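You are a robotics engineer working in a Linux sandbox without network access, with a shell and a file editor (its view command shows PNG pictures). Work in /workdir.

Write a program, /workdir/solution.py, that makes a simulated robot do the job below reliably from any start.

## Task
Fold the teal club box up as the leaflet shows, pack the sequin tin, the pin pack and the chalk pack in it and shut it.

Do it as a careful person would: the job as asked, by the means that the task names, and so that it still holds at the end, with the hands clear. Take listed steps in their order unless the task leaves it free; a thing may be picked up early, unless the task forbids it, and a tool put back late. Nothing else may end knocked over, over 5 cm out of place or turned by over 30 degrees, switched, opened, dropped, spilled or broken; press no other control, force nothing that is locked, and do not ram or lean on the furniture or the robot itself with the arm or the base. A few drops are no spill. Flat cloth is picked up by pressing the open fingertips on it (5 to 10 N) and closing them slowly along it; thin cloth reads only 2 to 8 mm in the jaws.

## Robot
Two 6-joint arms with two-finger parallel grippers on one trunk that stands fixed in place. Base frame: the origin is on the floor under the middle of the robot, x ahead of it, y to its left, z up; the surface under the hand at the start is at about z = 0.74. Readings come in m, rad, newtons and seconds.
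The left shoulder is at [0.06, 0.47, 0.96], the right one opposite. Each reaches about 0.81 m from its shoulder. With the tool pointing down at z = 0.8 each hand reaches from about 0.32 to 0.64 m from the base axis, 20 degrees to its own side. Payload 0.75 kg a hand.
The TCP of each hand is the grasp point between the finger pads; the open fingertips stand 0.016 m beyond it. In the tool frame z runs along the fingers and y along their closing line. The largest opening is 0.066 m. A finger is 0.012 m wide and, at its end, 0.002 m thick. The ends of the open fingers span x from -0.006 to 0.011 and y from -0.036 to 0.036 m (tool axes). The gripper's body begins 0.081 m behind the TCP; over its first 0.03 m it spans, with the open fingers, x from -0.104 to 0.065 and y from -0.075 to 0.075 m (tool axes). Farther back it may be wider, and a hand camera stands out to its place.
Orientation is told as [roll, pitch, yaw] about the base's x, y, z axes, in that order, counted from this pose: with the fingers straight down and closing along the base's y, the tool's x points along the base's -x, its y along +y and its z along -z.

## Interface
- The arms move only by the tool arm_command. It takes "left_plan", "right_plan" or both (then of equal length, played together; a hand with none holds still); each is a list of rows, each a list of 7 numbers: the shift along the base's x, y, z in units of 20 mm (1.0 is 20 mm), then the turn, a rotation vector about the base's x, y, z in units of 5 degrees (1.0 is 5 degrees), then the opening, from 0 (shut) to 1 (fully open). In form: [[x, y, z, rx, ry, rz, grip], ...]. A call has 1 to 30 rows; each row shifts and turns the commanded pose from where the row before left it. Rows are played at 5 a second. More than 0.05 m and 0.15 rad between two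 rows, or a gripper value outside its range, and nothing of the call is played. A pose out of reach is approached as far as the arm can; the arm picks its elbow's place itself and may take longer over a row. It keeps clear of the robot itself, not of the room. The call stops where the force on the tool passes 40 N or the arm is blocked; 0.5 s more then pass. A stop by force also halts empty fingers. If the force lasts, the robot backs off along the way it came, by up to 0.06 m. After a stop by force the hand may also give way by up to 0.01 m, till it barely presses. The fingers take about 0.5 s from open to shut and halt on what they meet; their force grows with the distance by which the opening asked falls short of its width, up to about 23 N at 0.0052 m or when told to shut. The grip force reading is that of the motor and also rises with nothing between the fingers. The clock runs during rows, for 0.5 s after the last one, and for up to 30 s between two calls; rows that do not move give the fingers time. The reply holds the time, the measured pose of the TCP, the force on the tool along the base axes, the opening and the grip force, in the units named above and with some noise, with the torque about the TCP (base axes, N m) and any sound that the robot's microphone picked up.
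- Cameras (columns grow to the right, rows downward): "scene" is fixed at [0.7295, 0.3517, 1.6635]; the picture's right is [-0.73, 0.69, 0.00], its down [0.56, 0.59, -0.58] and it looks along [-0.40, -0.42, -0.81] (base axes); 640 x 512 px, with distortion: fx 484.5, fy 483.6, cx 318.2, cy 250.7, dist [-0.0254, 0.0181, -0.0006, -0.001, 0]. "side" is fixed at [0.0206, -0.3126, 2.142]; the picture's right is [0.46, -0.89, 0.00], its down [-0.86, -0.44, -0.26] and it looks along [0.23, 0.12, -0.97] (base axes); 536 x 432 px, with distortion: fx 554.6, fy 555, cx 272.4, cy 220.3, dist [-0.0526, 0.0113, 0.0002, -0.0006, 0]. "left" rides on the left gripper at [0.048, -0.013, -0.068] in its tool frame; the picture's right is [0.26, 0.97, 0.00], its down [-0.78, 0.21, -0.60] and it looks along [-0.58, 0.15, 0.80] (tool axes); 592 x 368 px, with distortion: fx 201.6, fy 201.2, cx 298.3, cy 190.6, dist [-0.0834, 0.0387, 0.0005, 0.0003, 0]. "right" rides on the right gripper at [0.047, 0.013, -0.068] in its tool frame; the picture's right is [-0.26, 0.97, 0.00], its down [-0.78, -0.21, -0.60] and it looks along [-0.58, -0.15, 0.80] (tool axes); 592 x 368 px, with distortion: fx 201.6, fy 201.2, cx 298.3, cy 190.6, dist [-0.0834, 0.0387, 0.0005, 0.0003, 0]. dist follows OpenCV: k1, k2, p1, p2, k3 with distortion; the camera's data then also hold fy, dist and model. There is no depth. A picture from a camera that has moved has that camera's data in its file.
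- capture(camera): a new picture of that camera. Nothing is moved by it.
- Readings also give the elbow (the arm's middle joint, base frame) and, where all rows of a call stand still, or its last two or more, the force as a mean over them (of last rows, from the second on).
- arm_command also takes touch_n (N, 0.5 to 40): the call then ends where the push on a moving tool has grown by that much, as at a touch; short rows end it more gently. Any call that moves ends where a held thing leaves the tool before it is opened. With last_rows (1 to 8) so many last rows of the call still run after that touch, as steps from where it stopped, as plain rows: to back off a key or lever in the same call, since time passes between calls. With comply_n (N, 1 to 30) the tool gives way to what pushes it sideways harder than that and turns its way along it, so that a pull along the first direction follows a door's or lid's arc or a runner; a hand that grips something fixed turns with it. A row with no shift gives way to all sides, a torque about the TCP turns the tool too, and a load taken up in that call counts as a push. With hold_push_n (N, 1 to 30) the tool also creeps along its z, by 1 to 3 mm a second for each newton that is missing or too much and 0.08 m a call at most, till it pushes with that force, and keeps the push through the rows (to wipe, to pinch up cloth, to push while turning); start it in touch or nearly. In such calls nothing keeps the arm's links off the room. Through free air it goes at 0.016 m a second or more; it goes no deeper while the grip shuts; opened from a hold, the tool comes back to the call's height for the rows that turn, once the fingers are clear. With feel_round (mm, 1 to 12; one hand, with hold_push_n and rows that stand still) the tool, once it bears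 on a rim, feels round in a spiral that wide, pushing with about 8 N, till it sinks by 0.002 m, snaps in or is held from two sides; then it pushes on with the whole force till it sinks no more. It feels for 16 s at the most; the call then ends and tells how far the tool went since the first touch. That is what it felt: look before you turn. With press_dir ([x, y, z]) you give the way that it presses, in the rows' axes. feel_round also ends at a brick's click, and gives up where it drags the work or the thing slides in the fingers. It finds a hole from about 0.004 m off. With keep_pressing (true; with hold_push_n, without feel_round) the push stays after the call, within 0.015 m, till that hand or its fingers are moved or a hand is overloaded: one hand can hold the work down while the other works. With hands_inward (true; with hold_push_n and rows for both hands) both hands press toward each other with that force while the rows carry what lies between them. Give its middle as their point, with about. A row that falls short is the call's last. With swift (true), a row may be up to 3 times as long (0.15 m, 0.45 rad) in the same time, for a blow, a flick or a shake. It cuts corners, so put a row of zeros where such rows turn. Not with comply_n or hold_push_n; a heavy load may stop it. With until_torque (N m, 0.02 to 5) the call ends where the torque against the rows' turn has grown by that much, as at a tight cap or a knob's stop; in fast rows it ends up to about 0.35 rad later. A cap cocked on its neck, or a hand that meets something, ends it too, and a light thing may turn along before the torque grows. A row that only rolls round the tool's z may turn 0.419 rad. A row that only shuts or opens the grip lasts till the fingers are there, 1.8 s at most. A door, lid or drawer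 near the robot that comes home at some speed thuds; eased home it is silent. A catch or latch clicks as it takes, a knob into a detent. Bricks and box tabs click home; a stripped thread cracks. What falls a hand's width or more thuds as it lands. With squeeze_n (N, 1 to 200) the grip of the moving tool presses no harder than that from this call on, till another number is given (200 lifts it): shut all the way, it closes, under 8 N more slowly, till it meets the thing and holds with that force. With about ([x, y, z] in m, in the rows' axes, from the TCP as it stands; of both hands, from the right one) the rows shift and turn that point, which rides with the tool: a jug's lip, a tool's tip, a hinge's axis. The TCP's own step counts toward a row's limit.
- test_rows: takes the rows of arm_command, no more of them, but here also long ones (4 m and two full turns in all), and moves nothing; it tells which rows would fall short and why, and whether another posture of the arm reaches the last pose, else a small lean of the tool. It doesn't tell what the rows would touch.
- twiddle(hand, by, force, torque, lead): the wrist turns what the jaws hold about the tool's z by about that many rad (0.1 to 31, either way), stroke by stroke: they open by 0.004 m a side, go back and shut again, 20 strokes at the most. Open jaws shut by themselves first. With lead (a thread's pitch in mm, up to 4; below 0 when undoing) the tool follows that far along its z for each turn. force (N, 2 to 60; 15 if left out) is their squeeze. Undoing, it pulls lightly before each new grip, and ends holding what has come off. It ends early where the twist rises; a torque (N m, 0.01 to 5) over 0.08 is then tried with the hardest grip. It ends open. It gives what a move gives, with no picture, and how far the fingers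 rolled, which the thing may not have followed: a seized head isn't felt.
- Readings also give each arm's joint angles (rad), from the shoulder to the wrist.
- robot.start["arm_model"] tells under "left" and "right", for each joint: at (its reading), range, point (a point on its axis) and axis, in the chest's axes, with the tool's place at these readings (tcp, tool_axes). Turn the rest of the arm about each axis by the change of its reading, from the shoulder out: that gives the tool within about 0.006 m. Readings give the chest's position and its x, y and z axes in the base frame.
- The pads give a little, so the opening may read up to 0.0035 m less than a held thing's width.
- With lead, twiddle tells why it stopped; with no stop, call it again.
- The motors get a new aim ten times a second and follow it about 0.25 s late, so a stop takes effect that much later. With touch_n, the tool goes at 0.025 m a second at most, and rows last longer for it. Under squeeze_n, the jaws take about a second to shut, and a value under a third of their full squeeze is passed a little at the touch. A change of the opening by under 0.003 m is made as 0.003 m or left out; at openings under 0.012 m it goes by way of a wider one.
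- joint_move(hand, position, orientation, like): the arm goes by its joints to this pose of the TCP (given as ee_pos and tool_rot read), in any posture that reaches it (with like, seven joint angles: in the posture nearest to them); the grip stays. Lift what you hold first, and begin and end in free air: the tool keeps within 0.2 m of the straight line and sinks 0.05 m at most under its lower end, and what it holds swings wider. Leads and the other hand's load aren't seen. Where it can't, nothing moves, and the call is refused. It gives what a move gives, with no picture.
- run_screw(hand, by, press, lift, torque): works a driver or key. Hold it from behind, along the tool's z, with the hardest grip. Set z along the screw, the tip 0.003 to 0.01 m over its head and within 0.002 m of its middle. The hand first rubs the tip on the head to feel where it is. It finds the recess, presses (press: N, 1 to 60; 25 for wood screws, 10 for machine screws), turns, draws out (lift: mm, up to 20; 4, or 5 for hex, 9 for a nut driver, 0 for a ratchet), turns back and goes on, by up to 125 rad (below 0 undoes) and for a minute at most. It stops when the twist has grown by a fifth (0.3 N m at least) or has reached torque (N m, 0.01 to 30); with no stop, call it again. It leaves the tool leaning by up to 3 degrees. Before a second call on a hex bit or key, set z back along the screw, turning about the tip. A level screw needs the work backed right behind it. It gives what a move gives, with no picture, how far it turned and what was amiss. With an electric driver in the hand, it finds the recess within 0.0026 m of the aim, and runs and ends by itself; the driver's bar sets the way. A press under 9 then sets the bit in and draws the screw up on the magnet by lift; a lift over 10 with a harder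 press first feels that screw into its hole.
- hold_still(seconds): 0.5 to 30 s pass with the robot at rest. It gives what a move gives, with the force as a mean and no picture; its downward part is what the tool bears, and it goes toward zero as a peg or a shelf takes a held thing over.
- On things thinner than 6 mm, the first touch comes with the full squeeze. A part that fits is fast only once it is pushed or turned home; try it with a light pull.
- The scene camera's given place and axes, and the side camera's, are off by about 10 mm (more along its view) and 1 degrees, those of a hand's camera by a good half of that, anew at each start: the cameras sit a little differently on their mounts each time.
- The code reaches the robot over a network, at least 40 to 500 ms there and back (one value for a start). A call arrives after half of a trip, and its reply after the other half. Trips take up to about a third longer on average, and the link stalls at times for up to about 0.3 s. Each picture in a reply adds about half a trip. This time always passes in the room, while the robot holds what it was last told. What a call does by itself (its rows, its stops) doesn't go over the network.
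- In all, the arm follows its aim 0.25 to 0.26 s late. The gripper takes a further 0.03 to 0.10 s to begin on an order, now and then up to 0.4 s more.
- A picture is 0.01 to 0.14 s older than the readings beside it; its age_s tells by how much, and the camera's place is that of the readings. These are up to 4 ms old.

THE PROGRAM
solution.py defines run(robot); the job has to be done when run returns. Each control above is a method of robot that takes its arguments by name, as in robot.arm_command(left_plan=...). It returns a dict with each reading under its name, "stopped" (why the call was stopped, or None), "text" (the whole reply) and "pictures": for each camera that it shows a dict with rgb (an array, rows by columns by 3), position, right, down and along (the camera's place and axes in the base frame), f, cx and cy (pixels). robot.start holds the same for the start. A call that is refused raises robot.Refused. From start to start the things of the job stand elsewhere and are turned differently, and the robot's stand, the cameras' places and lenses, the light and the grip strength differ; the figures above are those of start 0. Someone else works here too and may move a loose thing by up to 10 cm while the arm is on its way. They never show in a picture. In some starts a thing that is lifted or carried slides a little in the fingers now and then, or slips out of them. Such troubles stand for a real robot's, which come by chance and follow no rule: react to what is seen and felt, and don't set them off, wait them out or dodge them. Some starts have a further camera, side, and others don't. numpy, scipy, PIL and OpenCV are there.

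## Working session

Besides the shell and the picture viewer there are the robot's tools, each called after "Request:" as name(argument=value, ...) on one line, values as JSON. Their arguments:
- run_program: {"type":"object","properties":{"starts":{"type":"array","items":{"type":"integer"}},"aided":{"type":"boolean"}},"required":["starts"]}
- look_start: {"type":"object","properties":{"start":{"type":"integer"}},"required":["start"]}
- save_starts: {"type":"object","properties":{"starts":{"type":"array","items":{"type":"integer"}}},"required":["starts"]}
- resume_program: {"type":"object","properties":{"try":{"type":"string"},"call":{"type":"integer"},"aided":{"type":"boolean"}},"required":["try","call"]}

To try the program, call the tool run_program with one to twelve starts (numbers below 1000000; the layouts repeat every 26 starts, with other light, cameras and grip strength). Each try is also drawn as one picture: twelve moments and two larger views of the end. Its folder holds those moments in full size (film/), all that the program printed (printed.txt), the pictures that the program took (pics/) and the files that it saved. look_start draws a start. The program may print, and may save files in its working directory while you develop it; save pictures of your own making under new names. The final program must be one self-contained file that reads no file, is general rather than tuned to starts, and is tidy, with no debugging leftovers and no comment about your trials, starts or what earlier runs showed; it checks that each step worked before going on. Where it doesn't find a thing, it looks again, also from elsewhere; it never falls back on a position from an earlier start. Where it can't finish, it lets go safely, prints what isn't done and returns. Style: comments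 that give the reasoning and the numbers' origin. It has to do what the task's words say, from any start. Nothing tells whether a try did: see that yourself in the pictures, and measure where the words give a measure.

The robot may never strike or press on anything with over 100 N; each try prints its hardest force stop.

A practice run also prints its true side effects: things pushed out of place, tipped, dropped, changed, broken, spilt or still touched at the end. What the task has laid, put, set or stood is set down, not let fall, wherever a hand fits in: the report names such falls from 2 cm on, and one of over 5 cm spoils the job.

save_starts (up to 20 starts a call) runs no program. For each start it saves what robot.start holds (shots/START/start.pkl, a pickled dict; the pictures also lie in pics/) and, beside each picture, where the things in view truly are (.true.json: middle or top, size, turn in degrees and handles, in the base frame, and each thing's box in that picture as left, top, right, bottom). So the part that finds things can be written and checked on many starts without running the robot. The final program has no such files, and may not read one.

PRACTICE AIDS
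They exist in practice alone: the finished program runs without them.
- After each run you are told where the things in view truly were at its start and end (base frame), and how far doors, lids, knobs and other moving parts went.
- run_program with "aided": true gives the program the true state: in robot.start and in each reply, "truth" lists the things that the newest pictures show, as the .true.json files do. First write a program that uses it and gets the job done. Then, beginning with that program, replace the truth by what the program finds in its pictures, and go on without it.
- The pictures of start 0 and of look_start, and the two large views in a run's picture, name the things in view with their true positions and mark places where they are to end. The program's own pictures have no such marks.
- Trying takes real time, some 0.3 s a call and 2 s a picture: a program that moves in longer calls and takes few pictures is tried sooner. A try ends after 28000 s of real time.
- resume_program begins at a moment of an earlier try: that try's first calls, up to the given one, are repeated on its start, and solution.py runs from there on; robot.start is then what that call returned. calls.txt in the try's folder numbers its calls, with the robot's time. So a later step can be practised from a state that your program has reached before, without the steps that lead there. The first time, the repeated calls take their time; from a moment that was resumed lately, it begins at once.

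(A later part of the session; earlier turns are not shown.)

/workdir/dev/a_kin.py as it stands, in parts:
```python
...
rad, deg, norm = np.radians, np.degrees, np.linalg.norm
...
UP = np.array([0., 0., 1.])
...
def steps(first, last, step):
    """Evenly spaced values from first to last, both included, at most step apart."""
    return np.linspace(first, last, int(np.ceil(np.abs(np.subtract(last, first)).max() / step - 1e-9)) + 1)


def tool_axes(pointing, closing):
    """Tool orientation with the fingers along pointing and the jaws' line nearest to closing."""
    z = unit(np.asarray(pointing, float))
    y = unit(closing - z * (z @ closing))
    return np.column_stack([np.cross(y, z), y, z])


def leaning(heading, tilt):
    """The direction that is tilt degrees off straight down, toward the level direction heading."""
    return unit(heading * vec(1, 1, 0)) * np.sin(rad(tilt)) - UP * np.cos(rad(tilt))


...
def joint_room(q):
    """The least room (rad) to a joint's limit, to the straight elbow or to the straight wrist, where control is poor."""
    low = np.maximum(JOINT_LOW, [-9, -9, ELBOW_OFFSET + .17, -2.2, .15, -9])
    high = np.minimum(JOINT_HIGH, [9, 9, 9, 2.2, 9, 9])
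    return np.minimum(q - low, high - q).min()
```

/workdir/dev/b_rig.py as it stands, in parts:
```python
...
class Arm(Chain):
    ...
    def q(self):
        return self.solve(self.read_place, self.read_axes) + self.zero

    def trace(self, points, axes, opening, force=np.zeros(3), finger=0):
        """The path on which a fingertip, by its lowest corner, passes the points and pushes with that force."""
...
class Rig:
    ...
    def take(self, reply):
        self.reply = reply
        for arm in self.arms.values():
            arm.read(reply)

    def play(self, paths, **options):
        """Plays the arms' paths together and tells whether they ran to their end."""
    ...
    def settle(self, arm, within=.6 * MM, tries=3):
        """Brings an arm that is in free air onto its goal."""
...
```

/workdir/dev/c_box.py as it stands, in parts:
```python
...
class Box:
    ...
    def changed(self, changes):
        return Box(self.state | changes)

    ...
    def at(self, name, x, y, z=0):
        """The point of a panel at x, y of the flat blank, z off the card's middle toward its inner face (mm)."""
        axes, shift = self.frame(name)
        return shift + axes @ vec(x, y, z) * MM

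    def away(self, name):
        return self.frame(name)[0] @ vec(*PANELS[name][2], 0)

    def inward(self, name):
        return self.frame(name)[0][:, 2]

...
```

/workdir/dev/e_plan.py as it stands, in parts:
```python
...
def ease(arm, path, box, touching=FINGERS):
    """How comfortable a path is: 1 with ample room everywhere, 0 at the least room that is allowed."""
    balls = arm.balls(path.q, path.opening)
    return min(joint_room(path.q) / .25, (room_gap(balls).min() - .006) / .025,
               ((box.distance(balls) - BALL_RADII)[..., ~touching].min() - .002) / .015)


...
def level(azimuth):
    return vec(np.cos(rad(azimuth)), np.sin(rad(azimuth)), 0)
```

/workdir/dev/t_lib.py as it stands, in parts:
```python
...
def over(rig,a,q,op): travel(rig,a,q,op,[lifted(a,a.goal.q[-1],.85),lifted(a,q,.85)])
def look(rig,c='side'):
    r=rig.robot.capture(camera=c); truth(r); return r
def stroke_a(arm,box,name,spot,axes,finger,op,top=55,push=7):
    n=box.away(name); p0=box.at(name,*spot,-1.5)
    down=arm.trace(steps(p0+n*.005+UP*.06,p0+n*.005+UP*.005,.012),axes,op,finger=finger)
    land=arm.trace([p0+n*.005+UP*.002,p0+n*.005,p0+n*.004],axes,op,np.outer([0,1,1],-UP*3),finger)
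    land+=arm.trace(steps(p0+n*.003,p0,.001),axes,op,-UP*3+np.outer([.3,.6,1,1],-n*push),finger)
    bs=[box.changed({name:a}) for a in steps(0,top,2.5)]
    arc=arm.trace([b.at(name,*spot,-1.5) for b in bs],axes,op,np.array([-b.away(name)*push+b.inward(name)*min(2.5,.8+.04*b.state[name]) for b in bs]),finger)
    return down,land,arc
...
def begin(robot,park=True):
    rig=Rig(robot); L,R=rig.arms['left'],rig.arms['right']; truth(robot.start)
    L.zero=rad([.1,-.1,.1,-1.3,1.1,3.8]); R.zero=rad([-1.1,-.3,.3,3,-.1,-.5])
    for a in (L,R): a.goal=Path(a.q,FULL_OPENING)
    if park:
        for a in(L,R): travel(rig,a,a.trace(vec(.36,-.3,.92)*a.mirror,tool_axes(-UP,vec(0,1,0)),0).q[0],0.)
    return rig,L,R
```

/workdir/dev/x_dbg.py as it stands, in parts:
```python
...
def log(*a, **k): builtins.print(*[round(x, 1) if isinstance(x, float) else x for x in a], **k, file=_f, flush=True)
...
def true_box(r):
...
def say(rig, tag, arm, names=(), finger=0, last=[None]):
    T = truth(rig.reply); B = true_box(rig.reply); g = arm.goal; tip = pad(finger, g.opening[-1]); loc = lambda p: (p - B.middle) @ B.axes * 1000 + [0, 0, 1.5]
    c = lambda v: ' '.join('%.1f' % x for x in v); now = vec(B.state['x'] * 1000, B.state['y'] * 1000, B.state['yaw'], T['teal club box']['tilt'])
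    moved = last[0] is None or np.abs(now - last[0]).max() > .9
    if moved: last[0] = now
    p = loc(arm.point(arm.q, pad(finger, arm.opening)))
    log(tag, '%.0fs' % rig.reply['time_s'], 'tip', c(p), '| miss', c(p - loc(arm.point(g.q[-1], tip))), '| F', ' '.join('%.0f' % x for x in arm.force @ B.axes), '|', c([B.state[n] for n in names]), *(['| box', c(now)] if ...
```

View /workdir/start0/pics/000_side.png

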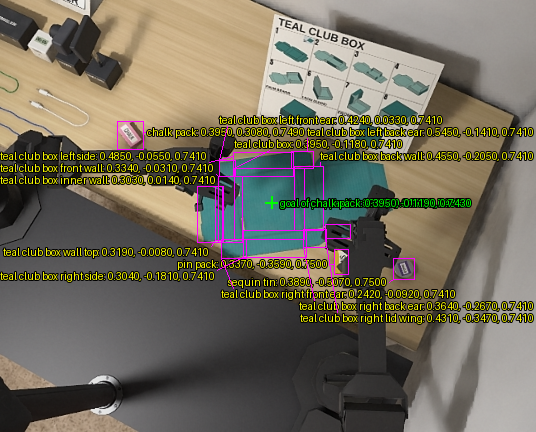

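```bash
cd /workdir; ls *.png *.jpg /tmp/*.png /tmp/*.jpg 2>/dev/null | head -40; cat shots/23/pics/000_side.true.json | head -c 3500
```

```text
/tmp/leaf.png
/tmp/m.jpg
/tmp/m0.jpg
/tmp/m1.jpg
/tmp/m2.jpg
/tmp/r.jpg
{"time_s": 0.0, "things": [{"name": "teal club box", "centre": [0.392, -0.147, 0.741], "size": [0.173, 0.163, 0.003], "yaw": -6.0, "tilt": 0, "foot_top_z": [0.74, 0.743], "box": [272, 156, 345, 233]}, {"name": "sequin tin", "centre": [0.557, -0.383, 0.75], "size": [0.05, 0.05, 0.02], "yaw": -59.0, "tilt": 0, "foot_top_z": [0.74, 0.76], "box": [392, 114, 415, 135]}, {"name": "teal club box inside", "top": [0.392, -0.145, 0.743], "size": [0.146, 0.126], "yaw": -6.0}, {"name": "pin pack", "centre": [0.311, -0.419, 0.75], "size": [0.062, 0.042, 0.02], "yaw": -86.0, "tilt": 0, "foot_top_z": [0.74, 0.76], "box": [409, 215, 439, 235]}, {"name": "chalk pack", "centre": [0.303, 0.243, 0.749], "size": [0.07, 0.036, 0.019], "yaw": -34.0, "tilt": 0, "foot_top_z": [0.74, 0.759], "box": [136, 217, 153, 234]}, {"name": "teal club box left lid wing", "centre": [0.313, 0.071, 0.741], "handles": [[0.301, 0.084, 0.741]], "moves": "turns", "axis": [0.1, 0.99, 0.0], "pivot": [0.331, 0.067, 0.741], "now": 0.0, "shut_open": [90.0, 0.0]}, {"name": "teal club box left back ear", "centre": [0.293, -0.031, 0.741], "handles": [[0.304, -0.012, 0.741]], "moves": "turns", "axis": [0.99, -0.1, 0.0], "pivot": [0.289, -0.058, 0.741], "now": 0.0, "shut_open": [90.0, 0.0], "box": [248, 228, 273, 246]}, {"name": "teal club box lid", "centre": [0.413, 0.058, 0.741], "moves": "turns", "axis": [0.99, -0.1, 0.0], "pivot": [0.405, -0.018, 0.741], "now": 0.0, "shut_open": [90.0, 0.0], "box": [190, 153, 257, 219]}, {"name": "teal club box back wall", "centre": [0.403, -0.042, 0.741], "moves": "turns",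 "axis": [0.99, -0.1, 0.0], "pivot": [0.4, -0.066, 0.741], "now": -0.0, "shut_open": [90.0, 0.0], "box": [254, 154, 277, 227]}, {"name": "teal club box inner wall", "centre": [0.376, -0.306, 0.741], "handles": [[0.374, -0.322, 0.741]], "moves": "turns", "axis": [-0.99, 0.1, 0.0], "pivot": [0.378, -0.283, 0.741], "now": 0.0, "shut_open": [90.0, 0.0], "box": [363, 165, 387, 234]}, {"name": "teal club box left side", "centre": [0.282, -0.136, 0.741], "moves": "turns", "axis": [0.1, 0.99, 0.0], "pivot": [0.306, -0.138, 0.741], "now": 0.0, "shut_open": [90.0, 0.0], "box": [271, 227, 339, 253]}, {"name": "teal club box lid flap", "centre": [0.423, 0.154, 0.741], "handles": [[0.424, 0.166, 0.741]], "moves": "turns", "axis": [0.99, -0.1, 0.0], "pivot": [0.421, 0.134, 0.741], "now": 0.0, "shut_open": [90.0, 0.0], "box": [173, 154, 193, 204]}, {"name": "teal club box wall top", "centre": [0.378, -0.28, 0.741], "moves": "turns", "axis": [-0.99, 0.1, 0.0], "pivot": [0.379, -0.276, 0.741], "now": -0.0, "shut_open": [90.0, 0.0], "box": [360, 164, 367, 234]}, {"name": "teal club box front wall", "centre": [0.381, -0.252, 0.741], "moves": "turns", "axis": [-0.99, 0.1, 0.0], "pivot": [0.384, -0.228, 0.741], "now": -0.0, "shut_open": [90.0, 0.0], "box": [340, 162, 365, 235]}, {"name": "teal club box right front ear", "centre": [0.491, -0.265, 0.741], "handles": [[0.484, -0.287, 0.741]], "moves": "turns", "axis": [-0.99, 0.1, 0.0], "pivot": [0.495, -0.236, 0.741], "now": -0.0, "shut_open": [90.0, 0.0], "box": [344, 143, 369, 163]}, {"name": "teal club box right lid wing", "centre": [0.513, 0.051, 0.741], "handles": [[0.528, 0.061, 0.741]], "moves": "turns", "axis": [-0.1, -0.99, 0.0], "pivot": [0.494, 0.05, 0.741], "now": 0.0, "shut_open": [90.0, 0.0], "box": [204, 136, 255, 156]}]}
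```

View /workdir/runs/016_start23/film/07_28s.png

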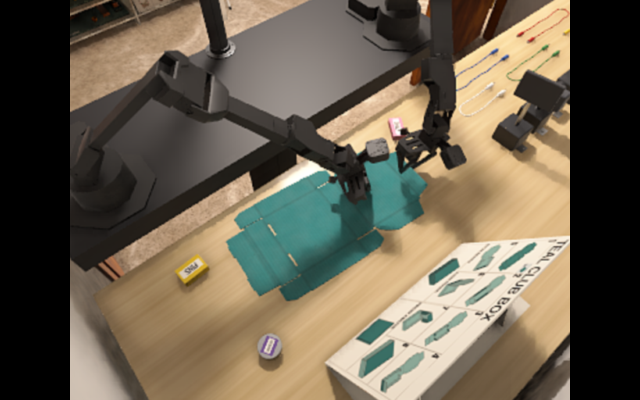

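View /tmp/leaf.png

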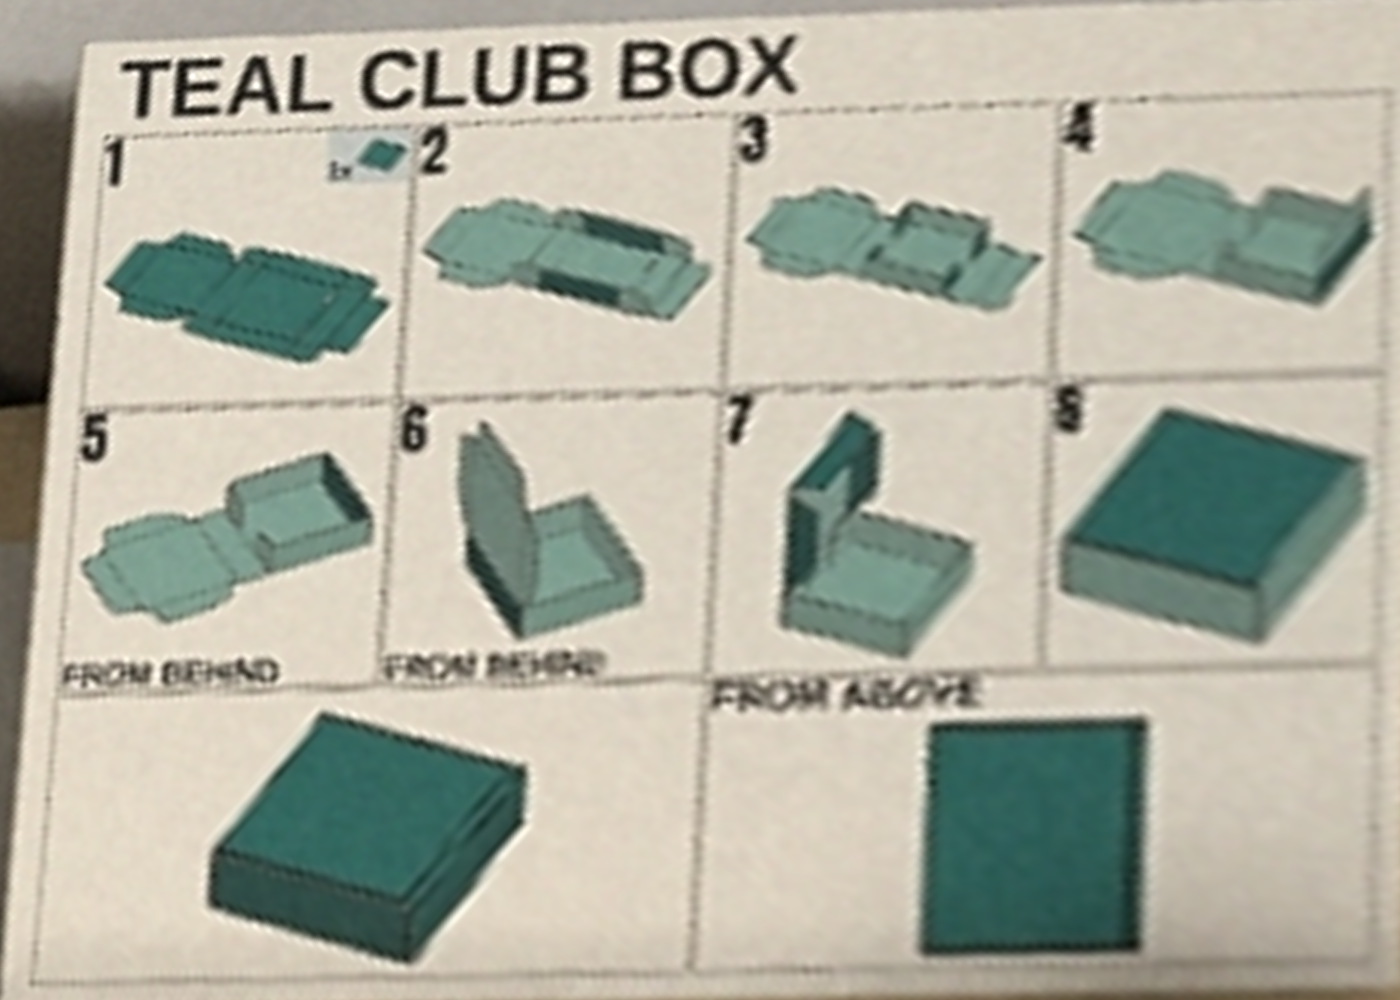

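```bash
cd /workdir/dev; cat > t4.py <<'EOF'
def run(robot):
    rig,L,R=begin(robot); box=true_box(look(rig)); name,spot='flap',(0,322); n=box.away(name)
    p=box.at('lid',0,200,1.5); hx=tool_axes(leaning(level(60),35),level(150))
    over(rig,R,R.trace(p+UP*.06,hx,0.).q[0],0.); rig.play({R:R.trace(steps(p+UP*.06,p,.01),hx,0.)+R.trace([p]*3,hx,0.,np.outer([.3,.7,1],-UP*22))}); say(rig,'hold',R)
    op=.03
    for name,spot,theta,push,f in(('flap',(0,322),8,14,1),):
        n=box.away(name); p0=box.at(name,*spot,-1.5)
        ax=max((tool_axes(leaning(-n,theta),n*f) for f in(1,-1)),key=lambda ax:joint_room(L.trace(p0,ax,op).q)); f=np.sign(ax[:,1]@n)
        d,l,a=stroke_a(L,box,name,spot,ax,f,op,push=push); log('== theta',theta,'push',push,deg(l.q[-1]),ease(L,l,box))
        over(rig,L,d.q[0],op); rig.play({L:d}); rig.settle(L); look(rig,'left'); say(rig,'down',L,[name],f)
        rig.play({L:l}); say(rig,'land',L,[name],f)
        for al in range(0,60,4):
            b=box.changed({name:al})
            rig.play({L:L.trace(b.at(name,*spot,-1.5),ax,op,-b.away(name)*push+b.inward(name)*min(3,1+al/4),f)}); say(rig,'lift %d'%al,L,[name,'lid'],f)
            if al==24: look(rig,'left')
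            if L.force@n<1.5: break
        e=b.at(name,*spot,-1.5)
        rig.play({L:L.trace([e,e+b.away(name)*.005,e+b.away(name)*.012,e+b.away(name)*.012+n*.02],ax,op,finger=f)}); say(rig,'off',L,[name],f)
        rig.take(robot.hold_still(seconds=2)); say(rig,'off',L,[name],f)
EOF
cat a_kin.py b_rig.py c_box.py e_plan.py x_dbg.py t_lib.py t4.py > ../solution.py
```

```text
(no output)
```

Request:
run_program(starts=[23], aided=true)

```text
start 23: the program ran to its end; ended at 42 s after 30 calls; force stops 0; side effects: club box lid is still touched; picture: runs/017_start23/film.png
truly, at the start (base frame, m): teal club box middle [0.392, -0.147, 0.741], turned -6.0 degrees; sequin tin middle [0.557, -0.383, 0.75], turned -59.0 degrees; teal club box inside top [0.392, -0.145, 0.743], turned -6.0 degrees; pin pack middle [0.311, -0.419, 0.75], turned -86.0 degrees; chalk pack middle [0.303, 0.243, 0.749], turned -34.0 degrees; teal club box left lid wing middle [0.313, 0.071, 0.741], turned to 0.0 degrees (shut 90.0, open 0.0); teal club box left back ear middle [0.293, -0.031, 0.741], turned to 0.0 degrees (shut 90.0, open 0.0); teal club box lid middle [0.413, 0.058, 0.741], turned to 0.0 degrees (shut 90.0, open 0.0); teal club box back wall middle [0.403, -0.042, 0.741], turned to -0.0 degrees (shut 90.0, open 0.0); teal club box inner wall middle [0.376, -0.306, 0.741], turned to 0.0 degrees (shut 90.0, open 0.0); teal club box left side middle [0.282, -0.136, 0.741], turned to 0.0 degrees (shut 90.0, open 0.0); teal club box lid flap middle [0.423, 0.154, 0.741], turned to 0.0 degrees (shut 90.0, open 0.0); teal club box wall top middle [0.378, -0.28, 0.741], turned to -0.0 degrees (shut 90.0, open 0.0); teal club box front wall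 middle [0.381, -0.252, 0.741], turned to -0.0 degrees (shut 90.0, open 0.0); teal club box right front ear middle [0.491, -0.265, 0.741], turned to -0.0 degrees (shut 90.0, open 0.0); teal club box right lid wing middle [0.513, 0.051, 0.741], turned to 0.0 degrees (shut 90.0, open 0.0)
truly, at the end (base frame, m): teal club box middle [0.391, -0.149, 0.742], turned -6.0 degrees; sequin tin middle [0.557, -0.383, 0.75], turned -59.0 degrees; teal club box inside top [0.391, -0.147, 0.743], turned -6.0 degrees; pin pack middle [0.311, -0.419, 0.75], turned -86.0 degrees; chalk pack middle [0.303, 0.243, 0.749], turned -34.0 degrees; teal club box lid middle [0.413, 0.056, 0.741], turned to 0.0 degrees (shut 90.0, open 0.0); teal club box lid flap middle [0.423, 0.151, 0.746], turned to 12.2 degrees (shut 90.0, open 0.0); teal club box back wall middle [0.402, -0.044, 0.741], turned to -0.0 degrees (shut 90.0, open 0.0); teal club box left lid wing middle [0.313, 0.07, 0.742], turned to 0.1 degrees (shut 90.0, open 0.0); teal club box right lid wing middle [0.513, 0.048, 0.742], turned to 0.1 degrees (shut 90.0, open 0.0); teal club box left back ear middle [0.292, -0.032, 0.742], turned to -0.0 degrees (shut 90.0, open 0.0); teal club box right back ear middle [0.512, -0.056, 0.742], turned to -0.0 degrees (shut 90.0, open 0.0); teal club box left side middle [0.281, -0.137, 0.742], turned to 0.0 degrees (shut 90.0, open 0.0); teal club box right side middle [0.501, -0.161, 0.742], turned to -0.0 degrees (shut 90.0, open 0.0); teal club box front wall middle [0.379, -0.254, 0.742], turned to -0.0 degrees (shut 90.0, open 0.0); teal club box left front ear middle [0.269, -0.244, 0.742], turned to 0.0 degrees (shut 90.0, open 0.0)
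truly, parts that move: teal club box left lid wing turns from 90 (shut) to 0 (open) degrees: 0 at the start, 0 to 0.1 on the way, 0.1 at the end; teal club box left back ear turns from 90 (shut) to 0 (open) degrees: 0 at the start, 0 to 0 on the way, -0 at the end; teal club box lid turns from 90 (shut) to 0 (open) degrees: 0 at the start, 0 to 0 on the way, 0 at the end; teal club box back wall turns from 90 (shut) to 0 (open) degrees: -0 at the start, -0 to -0 on the way, -0 at the end; teal club box inner wall turns from 90 (shut) to 0 (open) degrees: 0 at the start, 0 to 0 on the way, 0 at the end; teal club box left side turns from 90 (shut) to 0 (open) degrees: 0 at the start, 0 to 0 on the way, 0 at the end; teal club box lid flap turns from 90 (shut) to 0 (open) degrees: 0 at the start, 0 to 33.6 on the way, 12.2 at the end; teal club box wall top turns from 90 (shut) to 0 (open) degrees: -0 at the start, -0 to -0 on the way, -0 at the end
```

```bash
cd /workdir; cat runs/017_start23/out.txt
```

```text
hold 12s tip -3.3 197.9 6.0 | miss -3.6 -2.1 -0.8 | F 4 8 22 |  | box 392.0 -147.0 -5.8 0.0
== theta 8 push 14 [37.4 39.7 91.2  9.6 45.3 24.9] 2.1
down 20s tip -0.9 326.3 4.1 | miss -0.8 -0.8 -1.3 | F -1 -0 -2 | 0.0
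land 23s tip 0.8 323.8 1.3 | miss 0.5 0.6 1.0 | F -3 19 2 | 0.1 | box 391.2 -148.0 -6.0 0.0
lift 0 24s tip 1.1 323.5 1.5 | miss 0.8 0.4 1.2 | F -4 18 -1 | 0.2 0.0
lift 4 25s tip 0.8 323.4 2.1 | miss 1.1 0.2 -1.0 | F -2 19 -3 | 1.1 0.0
lift 8 26s tip -0.1 323.6 2.4 | miss 1.1 0.5 -3.4 | F -0 16 -2 | 1.5 0.0
lift 12 27s tip -0.0 323.5 2.8 | miss 1.1 0.5 -5.7 | F 0 17 -2 | 2.4 0.0
lift 16 28s tip 0.1 323.3 5.3 | miss 1.2 0.7 -5.9 | F 2 16 -3 | 6.2 0.0
lift 20 28s tip -0.2 323.3 7.7 | miss 1.0 1.4 -6.2 | F 0 15 -2 | 9.3 0.0
lift 24 29s tip 0.1 323.2 9.1 | miss 1.3 2.1 -7.4 | F 1 16 -3 | 11.6 0.0
lift 28 31s tip -0.1 323.0 10.7 | miss 1.2 3.0 -8.3 | F 2 15 -2 | 13.8 0.0
lift 32 32s tip -0.1 322.2 13.3 | miss 1.1 3.5 -8.2 | F 2 15 -2 | 17.6 0.0
lift 36 33s tip -0.1 321.7 14.1 | miss 1.2 4.4 -9.7 | F 2 14 -0 | 19.2 0.0
lift 40 34s tip 0.8 320.9 17.4 | miss 1.1 5.0 -8.7 | F 2 14 0 | 23.9 0.0 | box 391.0 -149.0 -6.1 0.0
lift 44 35s tip 0.9 320.3 18.6 | miss 1.3 6.2 -9.5 | F 2 15 0 | 26.1 0.0
lift 48 36s tip 0.8 319.0 20.8 | miss 1.2 6.8 -9.4 | F 1 14 2 | 29.5 0.0
lift 52 36s tip 0.7 318.5 22.0 | miss 1.1 8.3 -10.0 | F 1 15 3 | 31.4 0.0
lift 56 37s tip 0.7 317.8 23.0 | miss 1.0 9.8 -10.7 | F -1 15 4 | 33.6 0.0
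off 39s tip 0.2 331.8 43.2 | miss 0.6 -2.9 -0.4 | F 2 -1 -2 | 12.2
off 42s tip -0.2 332.0 43.2 | miss 0.2 -2.7 -0.5 | F 1 -1 0 | 12.2
```

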